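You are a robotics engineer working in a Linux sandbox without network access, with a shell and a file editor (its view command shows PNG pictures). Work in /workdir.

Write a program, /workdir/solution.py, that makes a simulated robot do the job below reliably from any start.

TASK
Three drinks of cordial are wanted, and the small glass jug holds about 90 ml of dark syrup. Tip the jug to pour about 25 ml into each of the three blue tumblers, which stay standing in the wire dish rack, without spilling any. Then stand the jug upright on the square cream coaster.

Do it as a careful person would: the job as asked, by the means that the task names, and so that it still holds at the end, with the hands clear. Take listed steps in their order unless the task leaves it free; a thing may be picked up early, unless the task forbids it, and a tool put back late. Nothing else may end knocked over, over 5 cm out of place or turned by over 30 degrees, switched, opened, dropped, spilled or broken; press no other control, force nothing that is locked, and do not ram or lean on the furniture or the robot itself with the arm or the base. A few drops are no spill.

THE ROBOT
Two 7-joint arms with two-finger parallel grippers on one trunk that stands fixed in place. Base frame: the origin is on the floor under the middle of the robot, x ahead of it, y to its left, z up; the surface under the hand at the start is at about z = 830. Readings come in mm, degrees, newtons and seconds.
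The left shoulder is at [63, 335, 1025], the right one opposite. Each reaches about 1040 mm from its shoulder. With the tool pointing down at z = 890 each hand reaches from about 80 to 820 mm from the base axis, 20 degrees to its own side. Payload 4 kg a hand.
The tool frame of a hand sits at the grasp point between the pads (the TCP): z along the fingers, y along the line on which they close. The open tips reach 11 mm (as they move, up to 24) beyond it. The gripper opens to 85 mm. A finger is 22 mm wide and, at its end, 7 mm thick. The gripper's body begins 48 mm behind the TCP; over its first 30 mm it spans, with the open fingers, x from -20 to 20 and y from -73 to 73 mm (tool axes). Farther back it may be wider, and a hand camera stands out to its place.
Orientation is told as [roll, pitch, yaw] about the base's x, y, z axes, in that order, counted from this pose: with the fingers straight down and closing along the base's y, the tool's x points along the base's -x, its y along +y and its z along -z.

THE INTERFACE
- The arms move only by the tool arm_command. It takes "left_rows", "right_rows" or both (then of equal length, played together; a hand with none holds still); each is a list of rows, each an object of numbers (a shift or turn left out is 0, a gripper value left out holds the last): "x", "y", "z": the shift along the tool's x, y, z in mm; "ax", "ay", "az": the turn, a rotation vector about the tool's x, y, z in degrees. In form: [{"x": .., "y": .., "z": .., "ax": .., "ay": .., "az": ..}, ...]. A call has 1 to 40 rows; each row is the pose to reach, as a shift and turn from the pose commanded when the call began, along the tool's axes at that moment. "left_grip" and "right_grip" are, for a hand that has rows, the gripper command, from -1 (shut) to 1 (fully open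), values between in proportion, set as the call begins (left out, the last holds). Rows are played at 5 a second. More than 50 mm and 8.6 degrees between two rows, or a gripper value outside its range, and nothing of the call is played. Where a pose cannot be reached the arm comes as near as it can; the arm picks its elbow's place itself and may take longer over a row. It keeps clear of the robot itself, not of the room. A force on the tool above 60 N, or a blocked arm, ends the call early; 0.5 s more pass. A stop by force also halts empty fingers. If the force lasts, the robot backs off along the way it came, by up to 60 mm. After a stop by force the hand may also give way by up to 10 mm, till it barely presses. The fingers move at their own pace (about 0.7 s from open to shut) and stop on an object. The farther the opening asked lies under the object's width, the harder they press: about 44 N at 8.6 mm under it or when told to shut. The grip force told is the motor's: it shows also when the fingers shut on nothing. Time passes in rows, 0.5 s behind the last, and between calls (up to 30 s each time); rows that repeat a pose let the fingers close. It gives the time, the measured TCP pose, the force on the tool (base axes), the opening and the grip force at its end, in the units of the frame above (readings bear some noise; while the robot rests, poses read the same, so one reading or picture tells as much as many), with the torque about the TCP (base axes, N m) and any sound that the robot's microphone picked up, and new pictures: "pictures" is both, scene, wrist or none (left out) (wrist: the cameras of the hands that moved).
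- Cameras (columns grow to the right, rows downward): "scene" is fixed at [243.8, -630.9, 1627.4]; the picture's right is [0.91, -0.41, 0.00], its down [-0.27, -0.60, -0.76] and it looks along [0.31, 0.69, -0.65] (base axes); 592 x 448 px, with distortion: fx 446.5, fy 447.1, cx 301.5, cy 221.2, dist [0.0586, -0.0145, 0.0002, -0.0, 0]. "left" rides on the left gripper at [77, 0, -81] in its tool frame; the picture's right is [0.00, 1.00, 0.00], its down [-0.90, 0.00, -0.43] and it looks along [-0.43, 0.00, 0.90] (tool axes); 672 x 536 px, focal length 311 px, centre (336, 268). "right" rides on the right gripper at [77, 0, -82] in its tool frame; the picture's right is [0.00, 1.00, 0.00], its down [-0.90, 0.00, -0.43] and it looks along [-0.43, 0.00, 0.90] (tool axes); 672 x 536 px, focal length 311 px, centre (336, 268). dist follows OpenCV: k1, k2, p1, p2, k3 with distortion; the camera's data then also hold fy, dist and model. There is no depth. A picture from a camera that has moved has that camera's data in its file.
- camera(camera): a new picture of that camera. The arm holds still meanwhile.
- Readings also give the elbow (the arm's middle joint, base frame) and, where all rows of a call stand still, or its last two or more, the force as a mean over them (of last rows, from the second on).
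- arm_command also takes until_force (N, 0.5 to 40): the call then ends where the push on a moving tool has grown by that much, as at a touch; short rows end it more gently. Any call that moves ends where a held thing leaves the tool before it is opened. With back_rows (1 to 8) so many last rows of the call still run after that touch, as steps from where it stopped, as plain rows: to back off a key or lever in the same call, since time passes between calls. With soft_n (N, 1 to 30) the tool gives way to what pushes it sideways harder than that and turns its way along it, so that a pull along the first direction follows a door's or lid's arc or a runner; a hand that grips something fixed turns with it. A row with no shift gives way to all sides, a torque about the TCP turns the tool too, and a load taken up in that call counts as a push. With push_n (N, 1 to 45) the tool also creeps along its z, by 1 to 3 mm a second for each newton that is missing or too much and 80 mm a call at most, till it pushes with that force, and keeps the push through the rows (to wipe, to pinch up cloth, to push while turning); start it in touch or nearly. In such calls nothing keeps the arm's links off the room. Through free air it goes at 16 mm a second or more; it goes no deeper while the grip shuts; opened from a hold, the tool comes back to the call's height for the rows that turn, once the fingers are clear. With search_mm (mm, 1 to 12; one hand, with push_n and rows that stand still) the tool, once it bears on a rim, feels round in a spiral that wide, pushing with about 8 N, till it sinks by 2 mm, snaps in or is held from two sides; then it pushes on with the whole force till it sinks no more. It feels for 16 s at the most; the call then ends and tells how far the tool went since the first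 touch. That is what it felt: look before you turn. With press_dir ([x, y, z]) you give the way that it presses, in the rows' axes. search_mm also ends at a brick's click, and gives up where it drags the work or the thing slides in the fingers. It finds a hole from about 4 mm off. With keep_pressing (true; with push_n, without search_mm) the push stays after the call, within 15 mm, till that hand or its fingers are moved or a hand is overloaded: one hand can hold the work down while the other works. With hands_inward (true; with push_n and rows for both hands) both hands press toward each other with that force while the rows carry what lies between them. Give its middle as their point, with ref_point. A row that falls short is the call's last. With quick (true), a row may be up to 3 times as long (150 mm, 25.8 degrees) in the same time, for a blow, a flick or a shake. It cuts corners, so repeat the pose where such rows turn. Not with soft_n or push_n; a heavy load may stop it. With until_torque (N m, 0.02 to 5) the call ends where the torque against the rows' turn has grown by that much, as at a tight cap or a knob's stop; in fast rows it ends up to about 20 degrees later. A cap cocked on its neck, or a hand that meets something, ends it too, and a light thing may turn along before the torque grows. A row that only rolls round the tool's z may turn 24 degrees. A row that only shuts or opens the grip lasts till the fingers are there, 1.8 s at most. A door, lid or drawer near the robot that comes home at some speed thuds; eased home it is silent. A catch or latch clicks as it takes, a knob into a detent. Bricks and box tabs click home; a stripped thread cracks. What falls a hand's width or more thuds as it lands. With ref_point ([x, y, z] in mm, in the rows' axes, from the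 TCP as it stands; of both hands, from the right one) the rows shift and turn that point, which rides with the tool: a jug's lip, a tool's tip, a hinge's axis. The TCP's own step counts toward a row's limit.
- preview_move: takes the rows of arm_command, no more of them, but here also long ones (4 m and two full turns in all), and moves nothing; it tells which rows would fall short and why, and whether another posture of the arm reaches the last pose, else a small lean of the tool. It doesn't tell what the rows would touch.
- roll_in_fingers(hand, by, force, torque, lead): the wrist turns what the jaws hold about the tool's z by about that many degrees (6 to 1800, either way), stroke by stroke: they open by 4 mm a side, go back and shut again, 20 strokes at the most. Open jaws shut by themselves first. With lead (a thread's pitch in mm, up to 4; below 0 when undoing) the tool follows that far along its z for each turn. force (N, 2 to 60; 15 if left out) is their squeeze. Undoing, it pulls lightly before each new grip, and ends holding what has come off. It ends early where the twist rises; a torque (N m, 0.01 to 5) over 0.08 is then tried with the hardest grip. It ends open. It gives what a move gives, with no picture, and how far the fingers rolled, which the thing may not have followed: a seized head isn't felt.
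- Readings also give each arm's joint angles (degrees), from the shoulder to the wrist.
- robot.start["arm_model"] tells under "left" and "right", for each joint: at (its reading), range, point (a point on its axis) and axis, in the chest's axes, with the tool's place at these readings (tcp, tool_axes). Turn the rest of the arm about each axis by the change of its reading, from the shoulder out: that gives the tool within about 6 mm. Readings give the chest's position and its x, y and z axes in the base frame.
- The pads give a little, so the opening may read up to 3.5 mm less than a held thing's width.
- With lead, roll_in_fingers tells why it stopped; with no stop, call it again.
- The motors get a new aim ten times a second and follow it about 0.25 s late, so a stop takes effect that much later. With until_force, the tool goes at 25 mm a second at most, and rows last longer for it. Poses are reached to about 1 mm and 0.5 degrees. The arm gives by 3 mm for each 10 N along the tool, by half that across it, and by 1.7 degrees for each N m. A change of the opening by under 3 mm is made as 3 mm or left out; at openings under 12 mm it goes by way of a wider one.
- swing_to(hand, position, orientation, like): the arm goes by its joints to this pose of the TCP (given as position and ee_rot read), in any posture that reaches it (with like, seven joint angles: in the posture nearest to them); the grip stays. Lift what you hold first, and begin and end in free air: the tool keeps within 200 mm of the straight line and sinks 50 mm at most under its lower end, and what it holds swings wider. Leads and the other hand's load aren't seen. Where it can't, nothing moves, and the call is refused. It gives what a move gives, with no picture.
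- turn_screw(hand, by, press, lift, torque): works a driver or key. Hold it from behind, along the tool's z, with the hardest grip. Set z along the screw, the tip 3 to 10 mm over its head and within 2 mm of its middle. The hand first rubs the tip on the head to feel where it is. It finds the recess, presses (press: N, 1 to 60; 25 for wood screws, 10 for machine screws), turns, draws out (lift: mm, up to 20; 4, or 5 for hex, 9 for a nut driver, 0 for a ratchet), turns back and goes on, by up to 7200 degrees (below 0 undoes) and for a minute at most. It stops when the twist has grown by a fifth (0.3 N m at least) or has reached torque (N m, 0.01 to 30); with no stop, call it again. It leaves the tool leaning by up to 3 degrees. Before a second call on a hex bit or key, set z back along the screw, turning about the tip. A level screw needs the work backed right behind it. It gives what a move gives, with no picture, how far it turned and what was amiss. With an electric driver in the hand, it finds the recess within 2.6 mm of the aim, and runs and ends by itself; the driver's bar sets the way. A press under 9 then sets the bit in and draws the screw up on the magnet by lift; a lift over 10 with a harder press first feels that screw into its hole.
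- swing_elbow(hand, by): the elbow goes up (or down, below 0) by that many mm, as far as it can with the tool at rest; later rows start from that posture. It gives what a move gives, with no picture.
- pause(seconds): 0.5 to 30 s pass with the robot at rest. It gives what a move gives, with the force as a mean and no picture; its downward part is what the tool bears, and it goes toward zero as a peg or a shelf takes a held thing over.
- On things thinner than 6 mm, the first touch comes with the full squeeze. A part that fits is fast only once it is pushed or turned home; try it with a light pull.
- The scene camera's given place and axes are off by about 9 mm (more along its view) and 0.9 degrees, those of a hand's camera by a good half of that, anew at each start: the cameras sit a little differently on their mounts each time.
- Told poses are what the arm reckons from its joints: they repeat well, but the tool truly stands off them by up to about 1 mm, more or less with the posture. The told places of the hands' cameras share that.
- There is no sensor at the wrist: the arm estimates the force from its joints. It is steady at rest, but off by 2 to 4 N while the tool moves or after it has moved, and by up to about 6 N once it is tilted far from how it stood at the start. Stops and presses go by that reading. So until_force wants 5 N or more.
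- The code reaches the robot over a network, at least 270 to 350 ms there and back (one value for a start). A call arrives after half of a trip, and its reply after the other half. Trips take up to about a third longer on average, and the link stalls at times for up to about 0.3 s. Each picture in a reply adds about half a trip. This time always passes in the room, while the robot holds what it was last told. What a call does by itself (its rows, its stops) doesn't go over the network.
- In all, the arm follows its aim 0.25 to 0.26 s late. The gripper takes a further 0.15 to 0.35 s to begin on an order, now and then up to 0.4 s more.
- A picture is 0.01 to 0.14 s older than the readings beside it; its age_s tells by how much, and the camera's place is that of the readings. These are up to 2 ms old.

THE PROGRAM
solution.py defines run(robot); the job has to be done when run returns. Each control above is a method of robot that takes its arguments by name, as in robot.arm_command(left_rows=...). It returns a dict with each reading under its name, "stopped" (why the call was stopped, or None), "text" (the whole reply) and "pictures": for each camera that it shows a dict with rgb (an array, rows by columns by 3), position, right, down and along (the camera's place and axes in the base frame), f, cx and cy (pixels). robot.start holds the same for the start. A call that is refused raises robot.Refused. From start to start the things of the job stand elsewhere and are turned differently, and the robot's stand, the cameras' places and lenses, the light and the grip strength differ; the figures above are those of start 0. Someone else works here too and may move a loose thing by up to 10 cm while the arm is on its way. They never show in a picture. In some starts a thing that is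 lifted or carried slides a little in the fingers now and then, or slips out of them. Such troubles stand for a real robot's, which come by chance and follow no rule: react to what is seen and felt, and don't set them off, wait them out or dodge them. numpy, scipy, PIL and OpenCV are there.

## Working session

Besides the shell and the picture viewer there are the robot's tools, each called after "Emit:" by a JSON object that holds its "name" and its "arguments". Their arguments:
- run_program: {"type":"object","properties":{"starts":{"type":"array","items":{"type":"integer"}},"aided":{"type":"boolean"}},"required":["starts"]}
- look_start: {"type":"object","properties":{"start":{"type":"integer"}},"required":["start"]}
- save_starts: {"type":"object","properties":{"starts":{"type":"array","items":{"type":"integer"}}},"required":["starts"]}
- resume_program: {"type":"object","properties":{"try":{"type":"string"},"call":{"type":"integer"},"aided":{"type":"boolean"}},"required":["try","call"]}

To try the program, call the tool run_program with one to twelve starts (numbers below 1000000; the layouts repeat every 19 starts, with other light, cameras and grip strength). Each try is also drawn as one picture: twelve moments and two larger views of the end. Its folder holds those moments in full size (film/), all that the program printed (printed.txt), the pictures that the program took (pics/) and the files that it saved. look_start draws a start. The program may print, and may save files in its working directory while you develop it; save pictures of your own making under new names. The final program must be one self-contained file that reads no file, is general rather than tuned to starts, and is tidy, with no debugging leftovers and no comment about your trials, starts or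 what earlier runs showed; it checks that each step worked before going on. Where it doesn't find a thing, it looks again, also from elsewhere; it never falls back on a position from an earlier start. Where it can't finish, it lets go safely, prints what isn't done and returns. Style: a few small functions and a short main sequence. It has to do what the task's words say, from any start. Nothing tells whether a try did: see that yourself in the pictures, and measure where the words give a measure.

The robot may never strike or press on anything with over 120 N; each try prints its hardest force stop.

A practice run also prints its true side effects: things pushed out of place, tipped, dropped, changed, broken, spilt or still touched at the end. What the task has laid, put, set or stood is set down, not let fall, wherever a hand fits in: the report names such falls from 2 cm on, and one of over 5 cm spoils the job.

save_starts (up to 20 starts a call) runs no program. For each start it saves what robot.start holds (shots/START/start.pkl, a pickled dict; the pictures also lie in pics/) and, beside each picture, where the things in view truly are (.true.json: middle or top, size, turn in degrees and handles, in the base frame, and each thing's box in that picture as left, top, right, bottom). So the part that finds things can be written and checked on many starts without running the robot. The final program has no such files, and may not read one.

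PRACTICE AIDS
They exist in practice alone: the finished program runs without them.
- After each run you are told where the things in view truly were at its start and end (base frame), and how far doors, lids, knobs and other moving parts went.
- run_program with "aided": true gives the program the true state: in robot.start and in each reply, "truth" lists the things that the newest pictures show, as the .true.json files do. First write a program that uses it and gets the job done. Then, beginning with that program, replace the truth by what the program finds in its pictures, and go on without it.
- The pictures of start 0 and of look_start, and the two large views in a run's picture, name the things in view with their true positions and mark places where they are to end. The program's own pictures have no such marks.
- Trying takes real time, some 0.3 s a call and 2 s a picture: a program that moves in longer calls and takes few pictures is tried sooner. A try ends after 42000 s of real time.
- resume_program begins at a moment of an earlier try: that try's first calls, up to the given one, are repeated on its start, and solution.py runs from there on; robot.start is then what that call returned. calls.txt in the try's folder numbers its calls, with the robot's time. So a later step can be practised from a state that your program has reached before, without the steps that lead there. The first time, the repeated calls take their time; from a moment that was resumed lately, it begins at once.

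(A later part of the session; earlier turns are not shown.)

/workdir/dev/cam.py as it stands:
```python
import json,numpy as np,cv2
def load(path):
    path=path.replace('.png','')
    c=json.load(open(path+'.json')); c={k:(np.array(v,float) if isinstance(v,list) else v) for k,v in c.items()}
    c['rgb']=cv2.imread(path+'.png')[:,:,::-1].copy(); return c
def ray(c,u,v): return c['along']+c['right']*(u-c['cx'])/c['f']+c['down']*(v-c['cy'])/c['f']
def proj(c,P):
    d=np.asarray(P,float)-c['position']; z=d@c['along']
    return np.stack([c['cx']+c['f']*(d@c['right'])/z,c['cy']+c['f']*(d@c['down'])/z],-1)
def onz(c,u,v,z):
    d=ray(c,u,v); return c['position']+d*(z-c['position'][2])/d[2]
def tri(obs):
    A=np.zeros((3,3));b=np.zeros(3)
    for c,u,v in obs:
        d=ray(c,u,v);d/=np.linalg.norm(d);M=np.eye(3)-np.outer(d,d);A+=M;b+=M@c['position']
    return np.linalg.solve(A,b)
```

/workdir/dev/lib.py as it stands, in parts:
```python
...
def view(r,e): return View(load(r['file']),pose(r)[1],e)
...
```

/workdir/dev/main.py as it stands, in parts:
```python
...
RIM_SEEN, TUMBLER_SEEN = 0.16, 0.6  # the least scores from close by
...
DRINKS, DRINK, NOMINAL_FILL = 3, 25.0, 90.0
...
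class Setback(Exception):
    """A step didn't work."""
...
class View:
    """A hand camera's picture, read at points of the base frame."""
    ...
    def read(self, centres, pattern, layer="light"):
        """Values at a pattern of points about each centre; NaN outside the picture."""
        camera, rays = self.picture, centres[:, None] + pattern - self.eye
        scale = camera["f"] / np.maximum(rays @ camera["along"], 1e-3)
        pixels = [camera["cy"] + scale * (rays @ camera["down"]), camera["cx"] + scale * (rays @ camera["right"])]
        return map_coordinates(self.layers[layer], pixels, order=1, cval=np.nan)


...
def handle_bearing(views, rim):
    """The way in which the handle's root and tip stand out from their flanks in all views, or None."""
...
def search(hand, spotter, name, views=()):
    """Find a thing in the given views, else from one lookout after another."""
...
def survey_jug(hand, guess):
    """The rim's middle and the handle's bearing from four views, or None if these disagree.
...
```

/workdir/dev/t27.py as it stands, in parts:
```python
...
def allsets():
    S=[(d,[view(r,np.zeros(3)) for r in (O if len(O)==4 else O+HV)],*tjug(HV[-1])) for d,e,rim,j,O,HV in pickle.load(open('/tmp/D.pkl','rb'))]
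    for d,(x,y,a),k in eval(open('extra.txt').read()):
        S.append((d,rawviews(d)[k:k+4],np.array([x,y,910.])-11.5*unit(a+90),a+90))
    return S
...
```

```bash
cd /workdir; cat -n dev/main.py | sed -n 1,290p
```

```text
     1	"""Pour three drinks of syrup from the glass jug into the blue tumblers, then stand the jug on the coaster.
     2	
     3	The left hand takes the jug from above, with the handle on the side away from its camera, and tips it
     4	about its lip. How much stays in the jug follows from how far it is tipped.
     5	Lengths are in mm, angles in degrees, places in the base frame.
     6	"""
     7	from dataclasses import dataclass
     8	from itertools import chain
     9	
    10	import cv2
    11	import numpy as np
    12	from scipy.ndimage import map_coordinates
    13	from scipy.spatial.transform import Rotation
    14	
    15	# The robot: tool axes with the fingers down, the hand's camera in the tool frame, an elbow-up posture.
    16	UP = np.array([0.0, 0.0, 1.0])
    17	SHOULDER = np.array([63.0, 335.0, 1025.0])
    18	DOWN = np.diag([-1.0, 1.0, -1.0])
    19	TCP = np.zeros(3)
    20	CAMERA = np.array([77.0, 0.0, -81.0])
    21	ELBOW_UP = [30, 15, 0, 70, 0, 95, 120]
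    22	LOOKOUTS = [(420, 100, 0), (620, 0, 38), (420, -120, 0), (600, 280, 0), (440, 380, 0)]  # x, y, tilt
    23	
    24	# The things: sizes and heights, and the jug's lip in the tool frame while it is held.
    25	COUNTER = 830.0
    26	COASTER_TOP, COASTER_HALF = COUNTER + 8, 42.5
    27	TUMBLER_RIM, TUMBLER_RADIUS = COUNTER + 158, 34.0
    28	JUG_HEIGHT, JUG_WIDTH, RIM_INNER, RIM_OUTER, FOOT_RADIUS = 80.0, 56.0, 19.3, 22.3, 24.5
    29	GRIP_DEPTH = 39.0
    30	LIP = np.array([RIM_OUTER, 0.0, -GRIP_DEPTH])
    31	RIM_SEEN, TUMBLER_SEEN = 0.16, 0.6  # the least scores from close by
    32	
    33	# The syrup: ml in a drink, and ml that stay in the jug against its tilt.
    34	DRINKS, DRINK, NOMINAL_FILL = 3, 25.0, 90.0
    35	KEPT = ([6, 13, 24, 38, 58, 71, 82, 93, 105], [98, 91.3, 85.3, 78.4, 69.8, 65, 60, 53, 45])
    36	BACK = 12.0  # so much less tilt stops the flow
    37	
    38	
    39	class Setback(Exception):
    40	    """A step didn't work."""
    41	
    42	
    43	@dataclass
    44	class Job:
    45	    jug: np.ndarray = None
    46	    row: np.ndarray = None
    47	    coaster: np.ndarray = None
    48	    syrup: float = None
    49	    poured: int = 0
    50	    standing: bool = False
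    51	
    52	
    53	# ---- Geometry ----
    54	
    55	def unit(angle):
    56	    angle = np.radians(angle)
    57	    return np.stack([np.cos(angle), np.sin(angle), 0 * angle], -1)
    58	
    59	
    60	def bearing(vector):
    61	    return np.degrees(np.arctan2(vector[..., 1], vector[..., 0]))
    62	
    63	
    64	def heading(point):
    65	    return bearing(point - SHOULDER)
    66	
    67	
    68	def span(vector):
    69	    return np.hypot(vector[..., 0], vector[..., 1])
    70	
    71	
    72	def axes(yaw, tilt):
    73	    return Rotation.from_euler("yz", [-tilt, yaw], degrees=True).as_matrix() @ DOWN
    74	
    75	
    76	def circle(radius, count):
    77	    return radius * unit(np.arange(count) * 360 / count)
    78	
    79	
    80	def grid(centre, half, step):
    81	    ticks = np.arange(-half, half + step / 2, step)
    82	    return centre + np.stack(np.meshgrid(ticks, ticks, [0.0]), -1).reshape(-1, 3)
    83	
    84	
    85	def worktop(height, reach):
    86	    points = grid(np.array([550.0, 0.0, height]), 520, 5)
    87	    return points[(points[:, 0] > 240) & (span(points - SHOULDER) < reach)]
    88	
    89	
    90	def peak(points, scores):
    91	    scores = np.nan_to_num(scores)
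    92	    return points[scores.argmax()], scores.max()
    93	
    94	
    95	# ---- Seeing ----
    96	
    97	class View:
    98	    """A hand camera's picture, read at points of the base frame."""
    99	
   100	    def __init__(self, picture, frame=DOWN, camera_error=TCP):
   101	        self.picture, self.frame = picture, frame
   102	        self.eye = np.array(picture["position"]) + frame @ camera_error
   103	        logs = np.log(cv2.GaussianBlur(picture["rgb"].astype(np.float32), (0, 0), 0.7) + 8)
   104	        tint = logs[..., 2] - logs[..., 0]
   105	        self.layers = {"light": logs[..., 1], "blue": np.clip((tint - np.median(tint) - 0.15) / 0.2, 0, 1)}
   106	
   107	    def read(self, centres, pattern, layer="light"):
   108	        """Values at a pattern of points about each centre; NaN outside the picture."""
   109	        camera, rays = self.picture, centres[:, None] + pattern - self.eye
   110	        scale = camera["f"] / np.maximum(rays @ camera["along"], 1e-3)
   111	        pixels = [camera["cy"] + scale * (rays @ camera["down"]), camera["cx"] + scale * (rays @ camera["right"])]
   112	        return map_coordinates(self.layers[layer], pixels, order=1, cval=np.nan)
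   113	
   114	
   115	def spot(view, points, sign, core, surround, contrast):
   116	    """Where a patch is lighter (sign 1) or darker (-1) than its surround on nearly all sides, or None."""
   117	    inside = np.sort(sign * view.read(points, circle(core, 8)))[:, 1]
   118	    outside = np.min([sign * view.read(points, circle(radius, 16)) for radius in surround], 0)
   119	    place, score = peak(points, inside - np.quantile(outside, 0.93, axis=1))
   120	    return place if score > contrast else None
   121	
   122	
   123	def spot_jug(view):
   124	    place = spot(view, worktop(COUNTER + JUG_HEIGHT - 20, 720), -1, 8, (22, 32, 44), 1.2)
   125	    return None if place is None else place + 20 * UP
   126	
   127	
   128	def spot_coaster(view):
   129	    place = spot(view, worktop(COASTER_TOP, 800), 1, 34, (66,), 0.6)
   130	    return None if place is None else fit_coaster(view, place, 0.7)
   131	
   132	
   133	def spot_tumblers(view, least=0.3):
   134	    """The middles of the tumblers' rims from left to right, or None."""
   135	    points, rims = worktop(TUMBLER_RIM, 1000), []
   136	    scores = tumbler_scores(view, points)
   137	    for _ in range(DRINKS):
   138	        rim, score = peak(points, scores)
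   139	        if score < least:
   140	            return None
   141	        scores[span(points - rim) < 2 * TUMBLER_RADIUS] = 0
   142	        near = grid(rim, 6, 1)
   143	        rims.append(peak(near, tumbler_scores(view, near))[0])
   144	    return np.array(sorted(rims, key=lambda rim: -rim[1]))
   145	
   146	
   147	def tumbler_scores(view, points):
   148	    """How much each point looks like the middle of a blue disc whose far edge stands out."""
   149	    far = unit(bearing(points - view.eye)[:, None] + np.linspace(-75, 75, 15))
   150	    edge = sum(view.read(points, (TUMBLER_RADIUS - band) * far, "blue")
   151	               - view.read(points, (TUMBLER_RADIUS + band) * far, "blue") for band in (1, 3, 5)) / 3
   152	    return edge.mean(1) * view.read(points, circle(20, 12), "blue").mean(1)
   153	
   154	
   155	def fit_coaster(view, guess, least):
   156	    """The middle of a light square near the guess, or None if a smaller share of its outline shows."""
   157	    normals, along = np.repeat([0, 90, 180, 270], 10), np.tile(np.linspace(-36, 36, 10), 4)[:, None]
   158	    for half, step, band in ((30, 3, 4.0), (4, 1, 1.5)):
   159	        points, scores = grid(guess, half, step), []
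   160	        for turn in np.arange(0, 90, 1.5 * step):
   161	            inner, outer = (view.read(points, r * unit(normals + turn) + along * unit(normals + turn + 90))
   162	                            for r in (COASTER_HALF - band, COASTER_HALF + band))
   163	            scores.append(np.nan_to_num(np.clip(2 * (inner - outer), 0, 1)).mean(1))
   164	        guess, score = peak(points, np.max(scores, 0))
   165	    return guess if score > least else None
   166	
   167	
   168	def rim_scores(view, points, band):
   169	    """How much each point looks like the middle of the jug's rim: an even ring with two edges."""
   170	    inside, inner, outer, outside = (view.read(points, circle(radius + offset, 48))
   171	                                     for radius in (RIM_INNER, RIM_OUTER) for offset in (-band, band))
   172	    ring = (inner + outer) / 2
   173	    edges = np.minimum(abs(inner - inside), 0.3) + np.minimum(abs(outer - outside), 0.5)
   174	    flaws = 0.6 * np.minimum(abs(outer - inner), 0.5) + np.minimum(abs(ring - np.median(ring, 1)[:, None]), 0.3)
   175	    return np.nan_to_num((edges - flaws).mean(1))
   176	
   177	
   178	def fit_rim(view, guess, half):
   179	    """The middle of the jug's rim near the guess, and how well it fits."""
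   180	    if half > 3:
   181	        points = grid(guess, half, 1)
   182	        guess, half = peak(points, rim_scores(view, points, 1.1))[0], 1
   183	    points = grid(guess, half, 0.25)
   184	    return peak(points, rim_scores(view, points, 0.6))
   185	
   186	
   187	def agree_on_rim(views, guess, depth):
   188	    """Fit the rim in all views, for a camera that sits so much deeper on its mount than told.
   189	
   190	    Gives the merit of the fit, the rim's middle and the camera's offset in the tool frame.
   191	    """
   192	    model = np.vstack([np.c_[np.eye(2), -view.frame[:2, :2]] for view in views])
   193	    places = np.tile(guess[:2], (len(views), 1))
   194	    for half in (24, 2, 2):
   195	        fits = [fit_rim(view, np.array([*place, guess[2] + depth]), half) for view, place in zip(views, places)]
   196	        seen = np.array([rim[:2] for rim, _ in fits])
   197	        solution = np.linalg.lstsq(model, seen.ravel(), rcond=None)[0]
   198	        places = (model @ solution).reshape(-1, 2)
   199	    scores = [score for _, score in fits]
   200	    merit = (np.mean(scores) + min(scores)) / 2 - 0.1 * span(places - seen).max()
   201	    return merit, np.array([*solution[:2], guess[2]]), np.array([*solution[2:], depth])
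   202	
   203	
   204	def handle_bearing(views, rim):
   205	    """The way in which the handle's root and tip stand out from their flanks in all views, or None."""
   206	    angles, scores = np.arange(0, 360, 2.0), 0
   207	    across = np.linspace(-7, 7, 15)[:, None] * unit(angles + 90)[:, None]
   208	    for radius, depth in ((22, 1), (46, 13)):
   209	        strips = np.mean([[view.read(rim + (radius + step) * unit(angles) - depth * UP, across) for view in views]
   210	                          for step in (-1.5, -0.5, 0.5, 1.5)], 0)
   211	        middle, flanks = strips[..., 5:10].mean(-1), strips[..., [0, -1]]
   212	        contrast = np.maximum(flanks.min(-1) - middle, middle - flanks.max(-1))
   213	        scores = scores + np.clip(np.fmin.reduce(contrast), 0, 0.6)
   214	    angle, score = peak(angles, scores)
   215	    _, rival = peak(angles, scores * (abs((angles - angle + 180) % 360 - 180) > 25))
   216	    return angle if score > 1.4 * rival + 0.05 else None
   217	
   218	
   219	def syrup_volume(view, rim):
   220	    """The ml in the jug, from how far under the rim the syrup meets the far wall."""
   221	    levels = np.arange(47, 65, 0.2)
   222	    radii = (22.6 - 0.13 * (levels - 55))[:, None, None]
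   223	    centres, far = rim + np.outer(levels - JUG_HEIGHT, UP), unit(bearing(rim - view.eye) + np.linspace(-35, 35, 29))
   224	    wall, syrup = (np.exp(view.read(centres, (radii + band) * far)) for band in (0.5, -0.5))
   225	    level, contrast = peak(levels, np.median(wall - syrup, 1) / syrup.mean())
   226	    return 89 + 1.63 * (level - 56) if contrast > 0.15 else NOMINAL_FILL
   227	
   228	
   229	def arc_shift(view, pose, depth, radius, band):
   230	    """How far along the tool's x an arc of the held jug has shifted: an edge with calm beyond it."""
   231	    tcp, frame = pose
   232	    points, arc = grid(np.array([4.0, 0.0, depth]), 10, 0.2), unit(np.linspace(-45, 45, 31)) @ frame.T
   233	    points = points[abs(points[:, 1]) < 4]
   234	    rings = [view.read(tcp + points @ frame.T, (radius + step * band) * arc) for step in (-1, 1, 4, 7)]
   235	    steps = np.minimum(abs(np.diff(rings, axis=0)), 0.15)
   236	    shift, score = peak(points[:, 0], (steps[0] - steps[1:].max(0)).mean(1))
   237	    return shift if score > 0.012 else np.nan
   238	
   239	
   240	def jug_sag(view, pose, before):
   241	    """How much less the jug is tipped than the hand; a mere slide shifts its foot and lip together."""
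   242	    foot = arc_shift(view, pose, JUG_HEIGHT - GRIP_DEPTH, FOOT_RADIUS, 0.45)
   243	    lip = arc_shift(view, pose, -GRIP_DEPTH, RIM_INNER, -0.27)
   244	    return np.nan_to_num(0.63 * foot - 0.46 * lip, nan=before)
   245	
   246	
   247	# ---- Moving ----
   248	
   249	class Hand:
   250	    """The left hand. A state is (x, y, z, yaw, tilt) of a point ref that rides with the tool."""
   251	
   252	    def __init__(self, robot):
   253	        self.robot, self.reply = robot, robot.start
   254	        self.camera_error, self.calibrated, self.surveys = np.zeros(3), False, 0
   255	        self.loaded, self.sag = False, 0.0
   256	
   257	    def pose(self):
   258	        turn = Rotation.from_euler("xyz", self.reply["left_ee_rot"], degrees=True).as_matrix()
   259	        return np.array(self.reply["left_position"]), turn @ DOWN
   260	
   261	    def state(self, ref=TCP):
   262	        tcp, frame = self.pose()
   263	        yaw = heading(tcp) + (bearing(frame[:, 1]) - 90 - heading(tcp)) % 360
   264	        return np.array([*(tcp + frame @ ref), yaw, np.degrees(np.arctan2(frame[:, 2] @ unit(yaw), -frame[2, 2]))])
   265	
   266	    def row(self, state, ref):
   267	        (tcp, frame), goal = self.pose(), axes(*state[3:])
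   268	        shift = frame.T @ (state[:3] - goal @ ref - tcp)
   269	        turn = Rotation.from_matrix(frame.T @ goal).as_rotvec(degrees=True)
   270	        return dict(zip(("x", "y", "z", "ax", "ay", "az"), map(float, [*shift, *turn])))
   271	
   272	    def play(self, states, ref=TCP, **options):
   273	        """Go through the states. Tells whether a touch that until_force waited for ended the move."""
   274	        for first in range(0, len(states), 40):
   275	            part = states[first:first + 40]
   276	            self.reply = self.robot.arm_command(left_rows=[self.row(state, ref) for state in part], **options)
   277	            if self.loaded and self.reply["left_finger_force"] < 5:
   278	                self.loaded = False
   279	                raise Setback("the jug slipped out of the fingers")
   280	            if self.reply["stopped"] and "until_force" in options:
   281	                return True
   282	            if self.reply["stopped"] or np.linalg.norm(list(self.row(part[-1], ref).values())) > 6:
   283	                raise Setback(self.reply["stopped"] or "the arm fell short of its aim")
   284	        return False
   285	
   286	    def move(self, point, yaw, tilt=0.0, ref=TCP, mm=36.0, deg=8.0, **options):
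   287	        """Go straight to a state with an easy start and end, by at most mm and deg a row."""
   288	        start, goal = self.state(ref), np.array([*point, yaw, tilt])
   289	        turn = np.hypot(*(goal - start)[3:])
   290	        way = np.linalg.norm((goal - start)[:3]) + np.radians(turn) * np.linalg.norm(ref)
```

```bash
cd /workdir; cat -n dev/main.py | sed -n 290,520p; cat dev/t29.py; cat dev/mk.sh; cat dev/tail.py
```

```text
   290	        way = np.linalg.norm((goal - start)[:3]) + np.radians(turn) * np.linalg.norm(ref)
   291	        steps = np.r_[0.3, 0.7, np.ones(max(0, int(max(way / mm, turn / deg)) - 1)), 0.7, 0.3]
   292	        return self.play(start + np.outer(np.cumsum(steps) / steps.sum(), goal - start), ref, **options)
   293	
   294	    def grip(self, command):
   295	        self.loaded = False
   296	        self.play([self.state()] * 6, left_grip=command)
   297	
   298	    def slack(self):
   299	        """How much narrower the grip is than the jug's belly."""
   300	        return JUG_WIDTH - self.reply["left_opening"]
   301	
   302	    def look(self):
   303	        return View(self.robot.camera(camera="left")["pictures"]["left"], self.pose()[1], self.camera_error)
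   304	
   305	    def look_down(self, point, yaw, aside=20):
   306	        """A view from above a point and so far to its side."""
   307	        self.move(point + 140 * UP, yaw, ref=CAMERA - [aside, 0, 0])
   308	        return self.look()
   309	
   310	    def withdraw(self):
   311	        """Back out from under the shelf, or rise, and bring the hand upright over the open worktop."""
   312	        x, y, z, yaw, tilt = self.state()
   313	        if tilt > 10:
   314	            self.move([x - 170, y, 1070], yaw, min(tilt, 40), mm=25, deg=5)
   315	        elif z < 1000:
   316	            self.move([x, y, 1000], yaw, mm=20)
   317	        self.move([min(x, 480), max(y, -120), 1045], yaw, mm=28, deg=6)
   318	
   319	
   320	def make_room(hand):
   321	    """Park the right arm at its own side and bring the left one into its elbow-up posture."""
   322	    robot = hand.robot
   323	    robot.swing_to(hand="right", position=[420, -520, 1200], orientation=[0, 0, -60],
   324	                   like=robot.start["right_joint angles"])
   325	    hand.reply = robot.swing_to(hand="left", position=[400, 100, 1150], orientation=[0, 0, 20], like=ELBOW_UP)
   326	
   327	
   328	def search(hand, spotter, name, views=()):
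   329	    """Find a thing in the given views, else from one lookout after another."""
   330	    def tour():
   331	        hand.withdraw()
   332	        for x, y, tilt in LOOKOUTS:
   333	            lookout = np.array([x, y, 1100.0])
   334	            hand.move(lookout, heading(lookout) + 30, tilt, mm=28, deg=5)
   335	            yield hand.look()
   336	
   337	    for view in chain(views, tour()):
   338	        place = spotter(view)
   339	        if place is not None:
   340	            return place
   341	    raise Setback(f"{name} could not be found")
   342	
   343	
   344	# ---- The steps ----
   345	
   346	def survey_jug(hand, guess):
   347	    """The rim's middle and the handle's bearing from four views, or None if these disagree.
   348	
   349	    The views also tell how the camera sits on its mount; its depth is set once, by the jug on the counter.
   350	    """
   351	    hand.surveys += 1
   352	    yaws = heading(guess) + 35 * (hand.surveys % 3) + np.array([65, 145, 225, 225])
   353	    views = [hand.look_down(guess, yaw, aside) for yaw, aside in zip(yaws, (20, 20, 20, 77))]
   354	    fits = [agree_on_rim(views, guess, depth) for depth in np.arange(-15, 16, 1.5)]
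   355	    merit, rim, error = max(fits, key=lambda fit: fit[0])
   356	    if merit < RIM_SEEN:
   357	        return None
   358	    if hand.calibrated:
   359	        rim, error = rim + error[2] * UP, error * [1, 1, 0]
   360	    hand.camera_error, hand.calibrated = hand.camera_error + error, True
   361	    handle = handle_bearing([View(view.picture, view.frame, hand.camera_error) for view in views[:3]], rim)
   362	    return None if handle is None else (rim, handle)
   363	
   364	
   365	def take_jug(hand, job):
   366	    sighting = survey_jug(hand, job.jug)
   367	    if sighting is None:
   368	        job.jug = search(hand, spot_jug, "the jug")
   369	        raise Setback("the jug did not stand where it was last seen")
   370	    job.jug, handle = sighting
   371	    yaw = heading(job.jug) + np.clip((handle - heading(job.jug)) % 360, 25, 335)
   372	    hand.move(job.jug + 30 * UP, yaw)
   373	    view = hand.look()
   374	    if fit_rim(view, job.jug, 2)[1] < RIM_SEEN:
   375	        raise Setback("the jug has moved")
   376	    job.syrup = job.syrup or syrup_volume(view, job.jug)
   377	    if hand.move(job.jug - GRIP_DEPTH * UP, yaw, mm=10, until_force=10):
   378	        raise Setback("the fingers met something on their way down")
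   379	    hand.grip(0)
   380	    if abs(hand.slack()) > 5:
   381	        raise Setback("the fingers did not close on the jug's belly")
   382	    hand.loaded, hand.sag = True, 0.0
   383	    hand.move(job.jug + 100 * UP, yaw, mm=15)
   384	
   385	
   386	def survey_tumblers(hand, job):
   387	    """With the jug in hand, find the tumblers' rims from close by. Tells whether they were seen."""
   388	    for side in (40, 0, 80):
   389	        middle = np.median(job.row, 0)
   390	        hand.withdraw()
   391	        hand.move([480, middle[1] + side, 1045], heading(middle) + 25, mm=25)
   392	        hand.move(middle + [-40, side, 110], heading(middle) + 20, 38, mm=20, deg=4)
   393	        rims = spot_tumblers(hand.look(), TUMBLER_SEEN)
   394	        if rims is not None:
   395	            job.row = rims
   396	            return True
   397	    job.row = search(hand, spot_tumblers, "the tumblers")
   398	    return False
   399	
   400	
   401	def pouring_state(rim, tilt):
   402	    """The lip's state over a tumbler: the stream clings to the jug, so the lip is short of the middle."""
   403	    yaw = heading(rim) + 20
   404	    height = np.interp(tilt, [30, 50, 60, 76, 100], [92, 66, 58, 58, 78])
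   405	    return np.array([*(rim - 12 * unit(yaw) + height * UP), yaw, tilt])
   406	
   407	
   408	def check_hold(hand, view):
   409	    hand.sag = jug_sag(view, hand.pose(), hand.sag)
   410	    if hand.slack() > 6 or not -4 < hand.sag < 9:
   411	        raise Setback("the jug has slid too far in the fingers")
   412	
   413	
   414	def pour_drink(hand, job):
   415	    """Pour into the next tumbler, if it still stands where it was seen; top up if the jug sags meanwhile."""
   416	    rim = job.row[job.poured]
   417	    brimming, drained = np.interp(job.syrup - DRINK * (job.poured + np.arange(2)), *KEPT)
   418	    over = pouring_state(rim, brimming - BACK + hand.sag)
   419	    hand.move(over[:3], *over[3:], ref=LIP, mm=14, deg=2)
   420	    view, near = hand.look(), grid(rim, 16, 2)
   421	    if peak(near, tumbler_scores(view, near))[1] < TUMBLER_SEEN:
   422	        return False
   423	    check_hold(hand, view)
   424	    for _ in range(3):
   425	        start, end = hand.state()[4], drained + hand.sag
   426	        tilts = np.r_[np.linspace(start, end, 23)[1:], [end] * 13, np.linspace(end, end - BACK, 6)[1:], [end - BACK] * 8]
   427	        hand.play([pouring_state(rim, tilt) for tilt in tilts], LIP)
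   428	        check_hold(hand, hand.look())
   429	        if drained + hand.sag < end + 1.5:
   430	            break
   431	    job.poured += 1
   432	    return True
   433	
   434	
   435	def pour_drinks(hand, job):
   436	    for _ in range(4):
   437	        in_place = survey_tumblers(hand, job)
   438	        while in_place and job.poured < DRINKS:
   439	            in_place = pour_drink(hand, job)
   440	        if in_place:
   441	            return
   442	    raise Setback("the jug could not be brought over a tumbler")
   443	
   444	
   445	def set_down(hand, job, rim, yaw):
   446	    """Lower the jug until it stands with its rim there, let go and rise; held by its neck, it hangs lower."""
   447	    hand.move(rim - (GRIP_DEPTH + 12) * UP, yaw, mm=3, until_force=6)
   448	    if hand.state()[2] > rim[2] - GRIP_DEPTH + 12 + 3 * hand.slack():
   449	        raise Setback("the jug met something on its way down")
   450	    job.jug = rim
   451	    hand.grip(1)
   452	    hand.move(rim + 70 * UP, yaw, mm=15)
   453	
   454	
   455	def stand_jug(hand, job):
   456	    yaw = 60
   457	    hand.withdraw()
   458	    hand.move([480, job.coaster[1], 1030], yaw, mm=28, deg=6)
   459	    for _ in range(4):
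   460	        hand.move(job.coaster + 45 * unit(yaw) + 170 * UP, yaw, mm=28)
   461	        job.coaster = search(hand, spot_coaster, "the coaster", [hand.look()])
   462	        hand.move(job.coaster + 170 * UP, yaw, mm=28)
   463	        blocked = hand.move(job.coaster + 65 * UP, yaw, mm=20, until_force=10)
   464	        seen = fit_coaster(hand.look(), job.coaster, 0.4)
   465	        if not blocked and seen is not None and span(seen - job.coaster) < 6:
   466	            break
   467	        hand.move(job.coaster + 170 * UP, yaw, mm=20)
   468	    else:
   469	        raise Setback("the jug could not be brought over the coaster")
   470	    set_down(hand, job, job.coaster + JUG_HEIGHT * UP, yaw)
   471	    view = hand.look_down(job.jug, yaw)
   472	    (rim, score), seen = fit_rim(view, job.jug, 20), fit_coaster(view, job.coaster, 0.4)
   473	    if score < RIM_SEEN or seen is None or span(rim - seen) > 15:
   474	        raise Setback("the jug was not seen in the middle of the coaster")
   475	    job.standing = True
   476	
   477	
   478	def let_go(hand, job):
   479	    """Put the jug back where it last stood if it is in hand, and take the open hand clear."""
   480	    if hand.loaded:
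   481	        hand.withdraw()
   482	        yaw = hand.state()[3]
   483	        hand.move(job.jug + 100 * UP, yaw, mm=25)
   484	        hand.move(job.jug + 10 * UP, yaw, mm=15)
   485	        set_down(hand, job, job.jug, yaw)
   486	    else:
   487	        hand.grip(1)
   488	    hand.withdraw()
   489	
   490	
   491	def attempt(hand, job):
   492	    """Do what is left of the job, from and to an empty hand."""
   493	    try:
   494	        take_jug(hand, job)
   495	        if job.poured < DRINKS:
   496	            pour_drinks(hand, job)
   497	        stand_jug(hand, job)
   498	    except (Setback, hand.robot.Refused) as setback:
   499	        print("Setback:", setback)
   500	    let_go(hand, job)
   501	
   502	
   503	def run(robot):
   504	    hand, job = Hand(robot), Job()
   505	    views = [View(robot.start["pictures"][side]) for side in ("right", "left")]
   506	    try:
   507	        make_room(hand)
   508	        job.jug = search(hand, spot_jug, "the jug", views)
   509	        job.row = search(hand, spot_tumblers, "the tumblers", views)
   510	        job.coaster = search(hand, spot_coaster, "the coaster", views)
   511	        for _ in range(8):
   512	            attempt(hand, job)
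   513	            if job.standing:
   514	                return
   515	    except (Setback, robot.Refused) as setback:
   516	        print("Stopped:", setback)
   517	    print(f"Not done: {DRINKS - job.poured} drinks are still to pour, and the jug was not seen standing on the coaster.")
exec(open('t28.py').read().split('for n,f in V')[0])
def ev(f,show=False):
    o=[]
    for x in F:
        sc=f(x[7]); a,s=peak(angles,sc); r=peak(angles,sc*(abs((angles-a+180)%360-180)>25))[1]; o.append((s,r,(a-x[6]+180)%360-180))
    o=np.array(o); K=np.argsort(o[:,0]/(o[:,1]+.03)); return 'err %.0f '%abs(o[:,2]).max()+' '.join('%s:%d/%d'%(F[k][0][9:],100*o[k,0],100*o[k,1]) for k in K[:6]),K
s,K=ev(V['now']); print(s)
for k in K[:3]:
    x=F[k]; i=int(round(x[6]%360/2))%180; print(x[0],x[6],{r:(100*con(x[7][r])[:,i]).astype(int).tolist() for r in x[7]},{r:(100*tex(x[7][r])[:,i]).astype(int).tolist() for r in x[7]})
def rough(s):
    d=abs(np.diff(s,axis=-1)); return np.minimum(d[...,2:6].max(-1),d[...,8:12].max(-1))-np.minimum(d[...,0],d[...,-1])
def rough2(s):
    d=abs(np.diff(s,axis=-1)); return np.minimum(d[...,2:6].max(-1),d[...,8:12].max(-1))-np.maximum(d[...,0],d[...,-1])
for n,f in {
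 'rough':lambda m:sum(np.clip(np.fmin.reduce(rough(m[r])),0,.2) for r in m),
 'rough2':lambda m:sum(np.clip(np.fmin.reduce(rough2(m[r])),0,.2) for r in m),
 'rough2 far':lambda m:sum(np.clip(np.fmin.reduce(rough2(m[r])),0,.2) for r in (34,40,46)),
 'minfar':lambda m:np.min([np.nanmedian(rough(m[r]),0) for r in (28,34,40,46)],0),
 'meanfar':lambda m:np.mean([np.clip(np.nan_to_num(rough2(m[r])),0,.15).mean(0) for r in (34,40,46)],0),
 'root mean':lambda m:np.clip(np.nan_to_num(con(m[22])),0,.4).mean(0)+np.clip(np.fmin.reduce(con(m[46])),0,.6),
 'mix':lambda m:V['now'](m)+sum(np.clip(np.fmin.reduce(rough2(m[r])),0,.2) for r in (34,40,46)),
 }.items(): print('%-10s'%n,ev(f)[0])
mk () 
{ 
    ( cat dev/main.py;
    echo "STOP='$1'";
    cat dev/tail.py ) > solution.py
}

# ---- dev tail ----
import pickle, sys
np.set_printoptions(precision=1, suppress=True, linewidth=200)
RECORD = []
def _truth(name):
    for r in RECORD[::-1]:
        t = [t for t in r.get('truth') or [] if t['name'] == name] if r['pic'] else []
        if t: return t
def _tjug():
    j = _truth('syrup jug')
    if not j: return np.zeros(3), 0
    phi = j[0]['yaw'] + 90; return np.array(j[0]['centre']) - 11.5 * unit(phi) + [0, 0, 40], phi
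class Proxy:
    def __init__(s, r): s.r, s.start, s.Refused = r, r.start, r.Refused
    def __getattr__(s, name):
        def call(**k):
            rep = getattr(s.r, name)(**k)
            rec = dict(RECORD[-1]) if name == 'camera' and RECORD else {}
            rec.update({a: b for a, b in rep.items() if a != 'pictures'})
            f = sys._getframe(1); tags = []
            while f: tags.append(f.f_code.co_name); f = f.f_back
            rec.update(call=name, pic=bool(rep.get('pictures')), tag='/'.join(t for t in tags[::-1] if t in globals() and t not in ('run', '_run', 'attempt')), cam=getattr(HAND[0], 'camera_error', None) if HAND else None)
            RECORD.append(rec); pickle.dump(RECORD, open('record.pkl', 'wb'))
            return rep
        return call
HAND = []
_init = Hand.__init__
def _i(s, r): _init(s, r); HAND.append(s)
Hand.__init__ = _i
def _wrap(name, after):
    f = globals()[name]
    def g(*a, **k):
        out = f(*a, **k); after(out, *a); return out
    globals()[name] = g
LAST = {}
def _ag(out, *a): LAST.setdefault('m', []).append(out[0])
_wrap('agree_on_rim', _ag)
def _fr(out, *a): LAST['score'] = out[1]
_wrap('fit_rim', _fr)
def _sj(out, hand, guess):
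    j, phi = _tjug(); m = LAST.pop('m')
    print('survey merit %.2f' % max(m), 'cam', hand.camera_error, None if out is None else '%s handle %.0f' % (out[0] - j, (out[1] - phi + 180) % 360 - 180))
_wrap('survey_jug', _sj)
def _sv(out, view, rim):
    print('volume %.1f hover' % out, '%.2f' % LAST['score'])
    if STOP == 'hover': raise SystemExit
_wrap('syrup_volume', _sv)
def _sd(out, hand, job): print('check %.2f' % LAST['score'])
_wrap('stand_jug', _sd)
def _ch(out, hand, view):
    j = _truth('syrup jug'); print('sag %.1f(%s)' % (hand.sag, '%.1f' % (hand.state()[4] - j[0]['tilt']) if j else ''), end=' ')
_wrap('check_hold', _ch)
def _st(out, hand, job):
    T = _truth('plastic tumbler')
    print('tumblers', *([(p - min((np.array(t['centre']) for t in T), key=lambda c: span(c - p)))[:2] for p in job.row] if T else job.row), out)
    if STOP == 'tumblers': raise SystemExit
_wrap('survey_tumblers', _st)
_run = run
def run(robot):
    try: _run(Proxy(robot))
    except SystemExit: pass
```

```bash
cd /workdir; cp dev/main.py dev/main_v1.py; cat dev/t28.py; python3 - <<'E'
p='dev/main.py'; s=open(p).read()
def rep(a,b):
    global s
    assert s.count(a)==1,a
    s=s.replace(a,b)
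rep("np.arange(-15, 16, 1.5)","np.arange(-21, 22, 1.5)")
rep("RIM_SEEN, TUMBLER_SEEN = 0.16, 0.6","RIM_SEEN, TUMBLER_SEEN = 0.15, 0.6")
rep("if score < RIM_SEEN or seen is None","if score < RIM_SEEN / 2 or seen is None")
rep('''    """The way in which the handle's root and tip stand out from their flanks in all views, or None."""''',
    '''    """The way in which the handle's two edges show against calm flanks in all views, or None."""''')
rep('''    for radius, depth in ((22, 1), (46, 13)):
''','''    for radius, depth in HANDLE:
''')
rep('''        middle, flanks = strips[..., 5:10].mean(-1), strips[..., [0, -1]]
        contrast = np.maximum(flanks.min(-1) - middle, middle - flanks.max(-1))
        scores = scores + np.clip(np.fmin.reduce(contrast), 0, 0.6)
''','''        steps = abs(np.diff(strips))
        edges = np.minimum(steps[..., 2:6].max(-1), steps[..., 8:12].max(-1))
        scores = scores + np.clip(np.fmin.reduce(edges - steps[..., [0, -1]].min(-1)), 0, 0.2)
''')
rep('''GRIP_DEPTH = 39.0
''','''HANDLE = [(22, 1), (28, 3), (34, 4), (40, 7), (46, 13)]  # its top: from the jug's axis, and under the rim
GRIP_DEPTH = 39.0
''')
rep('''    """The rim's middle and the handle's bearing from four views, or None if these disagree.
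''','''    """The rim's middle and the handle's bearing from four views; None for what these don't agree on.
''')
rep('''    if merit < RIM_SEEN:
        return None
''','''    if merit < RIM_SEEN:
        return None, None
''')
rep('''    handle = handle_bearing([View(view.picture, view.frame, hand.camera_error) for view in views[:3]], rim)
    return None if handle is None else (rim, handle)
''','''    return rim, handle_bearing([View(view.picture, view.frame, hand.camera_error) for view in views[:3]], rim)
''')
rep('''    sighting = survey_jug(hand, job.jug)
    if sighting is None:
        job.jug = search(hand, spot_jug, "the jug")
        raise Setback("the jug did not stand where it was last seen")
    job.jug, handle = sighting
''','''    rim, handle = survey_jug(hand, job.jug)
    if rim is None:
        job.jug = search(hand, spot_jug, "the jug")
        raise Setback("the jug was not made out where it was last seen")
    job.jug = rim
    if handle is None:
        raise Setback("the jug's handle was not made out")
''')
rep('''        tilts = np.r_[np.linspace(start, end, 23)[1:], [end] * 13, np.linspace(end, end - BACK, 6)[1:], [end - BACK] * 8]
''','''        tilts = np.interp(np.arange(1, 49), [0, 22, 35, 40], [start, end, end, end - BACK])  # tip, hold, ease back
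''')
rep('''    print(f"Not done: {DRINKS - job.poured} drinks are still to pour, and the jug was not seen standing on the coaster.")''',
'''    print(f"Not done: {DRINKS - job.poured} drinks are still to pour; the jug was not seen standing on the coaster.")''')
open(p,'w').write(s)
t='dev/tail.py'; s=open(t).read()
rep("None if out is None else '%s handle %.0f' % (out[0] - j, (out[1] - phi + 180) % 360 - 180))","None if out[0] is None else '%s handle %s' % (out[0] - j, None if out[1] is None else round((out[1] - phi + 180) % 360 - 180)))")
open(t,'w').write(s)
E
awk 'length>120{print FILENAME": "FNR}' dev/main.py
python3 -c "
import numpy as np
start,end,BACK=50,65,12
a=np.r_[np.linspace(start, end, 23)[1:], [end] * 13, np.linspace(end, end - BACK, 6)[1:], [end - BACK] * 8]
b=np.interp(np.arange(1, 49), [0, 22, 35, 40], [start, end, end, end - BACK]);print(len(a),abs(a-b).max())"; cat dev/t27.py; cat dev/raw.py
```

```text
from raw import *
F=pickle.load(open('marks.pkl','rb')); angles=np.arange(0,360,2.)
def con(s):
    middle,flanks=s[...,5:10].mean(-1),s[...,[0,-1]]; return np.maximum(flanks.min(-1)-middle,middle-flanks.max(-1))
def tex(s):
    base=np.linspace(s[...,0],s[...,-1],15,axis=-1); d=abs(s-base); return d[...,4:11].mean(-1)-abs(s[...,0]-s[...,-1])/2-d[...,[1,-2]].mean(-1)
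V={'now':lambda m:sum(np.clip(np.fmin.reduce(con(m[r])),0,.6) for r in (22,46)),
'all':lambda m:sum(np.clip(np.fmin.reduce(con(m[r])),0,.6) for r in m),
'med':lambda m:sum(np.clip(np.nanmedian(con(m[r]),0),0,.4) for r in (22,46)),
'allmed':lambda m:sum(np.clip(np.nanmedian(con(m[r]),0),0,.2) for r in m),
'tex':lambda m:sum(np.clip(np.fmin.reduce(tex(m[r])),0,.2) for r in m),
'texmean':lambda m:sum(np.clip(np.nan_to_num(tex(m[r])),0,.15).mean(0) for r in m),
'texmed':lambda m:sum(np.clip(np.nanmedian(tex(m[r]),0),0,.15) for r in m)}
for n,f in V.items():
    o=[]
    for x in F:
        sc=f(x[7]); a,s=peak(angles,sc); r=peak(angles,sc*(abs((angles-a+180)%360-180)>25))[1]; o.append((s,r,(a-x[6]+180)%360-180))
    o=np.array(o); print('%-8s'%n,'err %.0f'%abs(o[:,2]).max(),' '.join('%d/%d'%(100*s,100*r) for s,r,e in o[np.argsort(o[:,0]/(o[:,1]+.03))[:9]]))
48 0.0
from raw import *; from multiprocessing import Pool; import re
def allsets():
    S=[(d,[view(r,np.zeros(3)) for r in (O if len(O)==4 else O+HV)],*tjug(HV[-1])) for d,e,rim,j,O,HV in pickle.load(open('/tmp/D.pkl','rb'))]
    for d,(x,y,a),k in eval(open('extra.txt').read()):
        S.append((d,rawviews(d)[k:k+4],np.array([x,y,910.])-11.5*unit(a+90),a+90))
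    return S
def one(a):
    d,V,j,phi=a; C=[agree_on_rim(V,j+[7.3,-8.4,0],h) for h in np.arange(-21,22,1.5)]; m,rim,e=max(C,key=lambda c:c[0]); riv=max((c for c in C if abs(c[2][2]-e[2])>4),key=lambda c:c[0])
    W=[View(v.picture,v.frame,e) for v in V]; angles=np.arange(0,360,2.); across=np.linspace(-7,7,15)[:,None]*unit(angles+90)[:,None]; marks={}
    for radius,depth in ((22,1),(28,3),(34,4),(40,7),(46,13)):
        marks[radius]=np.mean([[w.read(rim+(radius+s)*unit(angles)-depth*UP,across) for w in W[:3]] for s in (-1.5,-.5,.5,1.5)],0)
    return d,m,riv[0],riv[2][2],e,(rim-j)[:2],phi,marks
if __name__=='__main__':
    with Pool(2) as pool: F=pool.map(one,allsets())
    pickle.dump(F,open('marks.pkl','wb'))
    print(' | '.join('%s %.2f@%.0f r%.2f@%.0f e%.1f'%(f[0][9:],f[1],f[4][2],f[2],f[3],span(f[5])) for f in F))
from lib import *
_a=np.radians(25.4); A0=np.array([[0,1,0],[-np.cos(_a),0,-np.sin(_a)],[-np.sin(_a),0,np.cos(_a)]]).T
def rawviews(d,e=np.zeros(3)):
    F=sorted(glob.glob('/workdir/runs/%s/pics/*_left.png'%d)); A=lambda c: np.array([c['right'],c['down'],c['along']]).T
    c0=load(F[0]); out=[]
    for f in F[1:]:
        c=load(f); M=A(c)@A0.T; v=View(c,M,e); v.file=f; v.tcp=np.array(c['position'])-M@CAMERA; v.tilt=np.degrees(np.arccos(min(1,-M[2,2]))); out.append(v)
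    return out
if __name__=='__main__':
  for d in sys.argv[1:]:
    print(d,' | '.join('%s %s t%.0f'%(v.file[-12:-9],np.round(v.eye).astype(int),v.tilt) for v in rawviews(d)))
```

```bash
cd /workdir/dev; head -20 lib.py; cat > t30.py <<'E'
from t27 import *
F={f[0]:f for f in pickle.load(open('marks.pkl','rb'))}
FF=pickle.load(open('marks.pkl','rb'))
out=[]
for (d,V,j,phi),f in zip(allsets(),FF):
    rim=j+np.r_[f[5],0]; W=[View(v.picture,v.frame,f[4]) for v in V]
    a=handle_bearing(W[:3],rim); out.append(None if a is None else round((a-phi+180)%360-180))
print(out)
E
python3 t30.py; cd ..; cp dev/main.py solution.py
```

```text
import sys,pickle,glob; sys.path.insert(0,'/workdir/dev')
from cam import load,proj; from main import *; from jv import tjug; from rec import pose
np.set_printoptions(precision=1,suppress=True,linewidth=200)
def record(d):
    R=pickle.load(open(d+'/record.pkl','rb')); files=sorted(glob.glob(d+'/pics/*_left.png'))[1:]; k=0
    for r in R:
        if r['pic']: r['file']=files[k] if k<len(files) else None; k+=1
    return R
def pics(d,tag=''): return [r for r in record(d) if r['pic'] and tag in r['tag']]
def cam(d): return record(d)[-1]['cam']
def view(r,e): return View(load(r['file']),pose(r)[1],e)
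def rect(v,c,half=60,S=3,gamma=.6):
    g=np.arange(-half,half,1/S); X,Y=np.meshgrid(g,g); p=dict(v.picture,position=v.eye)
    uv=proj(p,c+np.stack([X,-Y,0*X],-1)).astype(np.float32)
    return (255*(cv2.remap(p['rgb'][:,:,::-1].copy(),uv[...,0],uv[...,1],cv2.INTER_CUBIC)/255.)**gamma).astype(np.uint8)
if __name__=='__main__':
  for d in sys.argv[1:]:
    print(d)
    for r in record(d):
        p,R=pose(r); j=[t for t in r.get('truth') or [] if t['name']=='syrup jug'] if r['pic'] else []; js=''
[0, 2, 3, 0, 1, 0, 4, 0, 1, -2, -1, 2, 1, 0, -1, 0, 2, 1, 1, 0, -2, 1, -1, -1, -1, -2, 2, 2]
```

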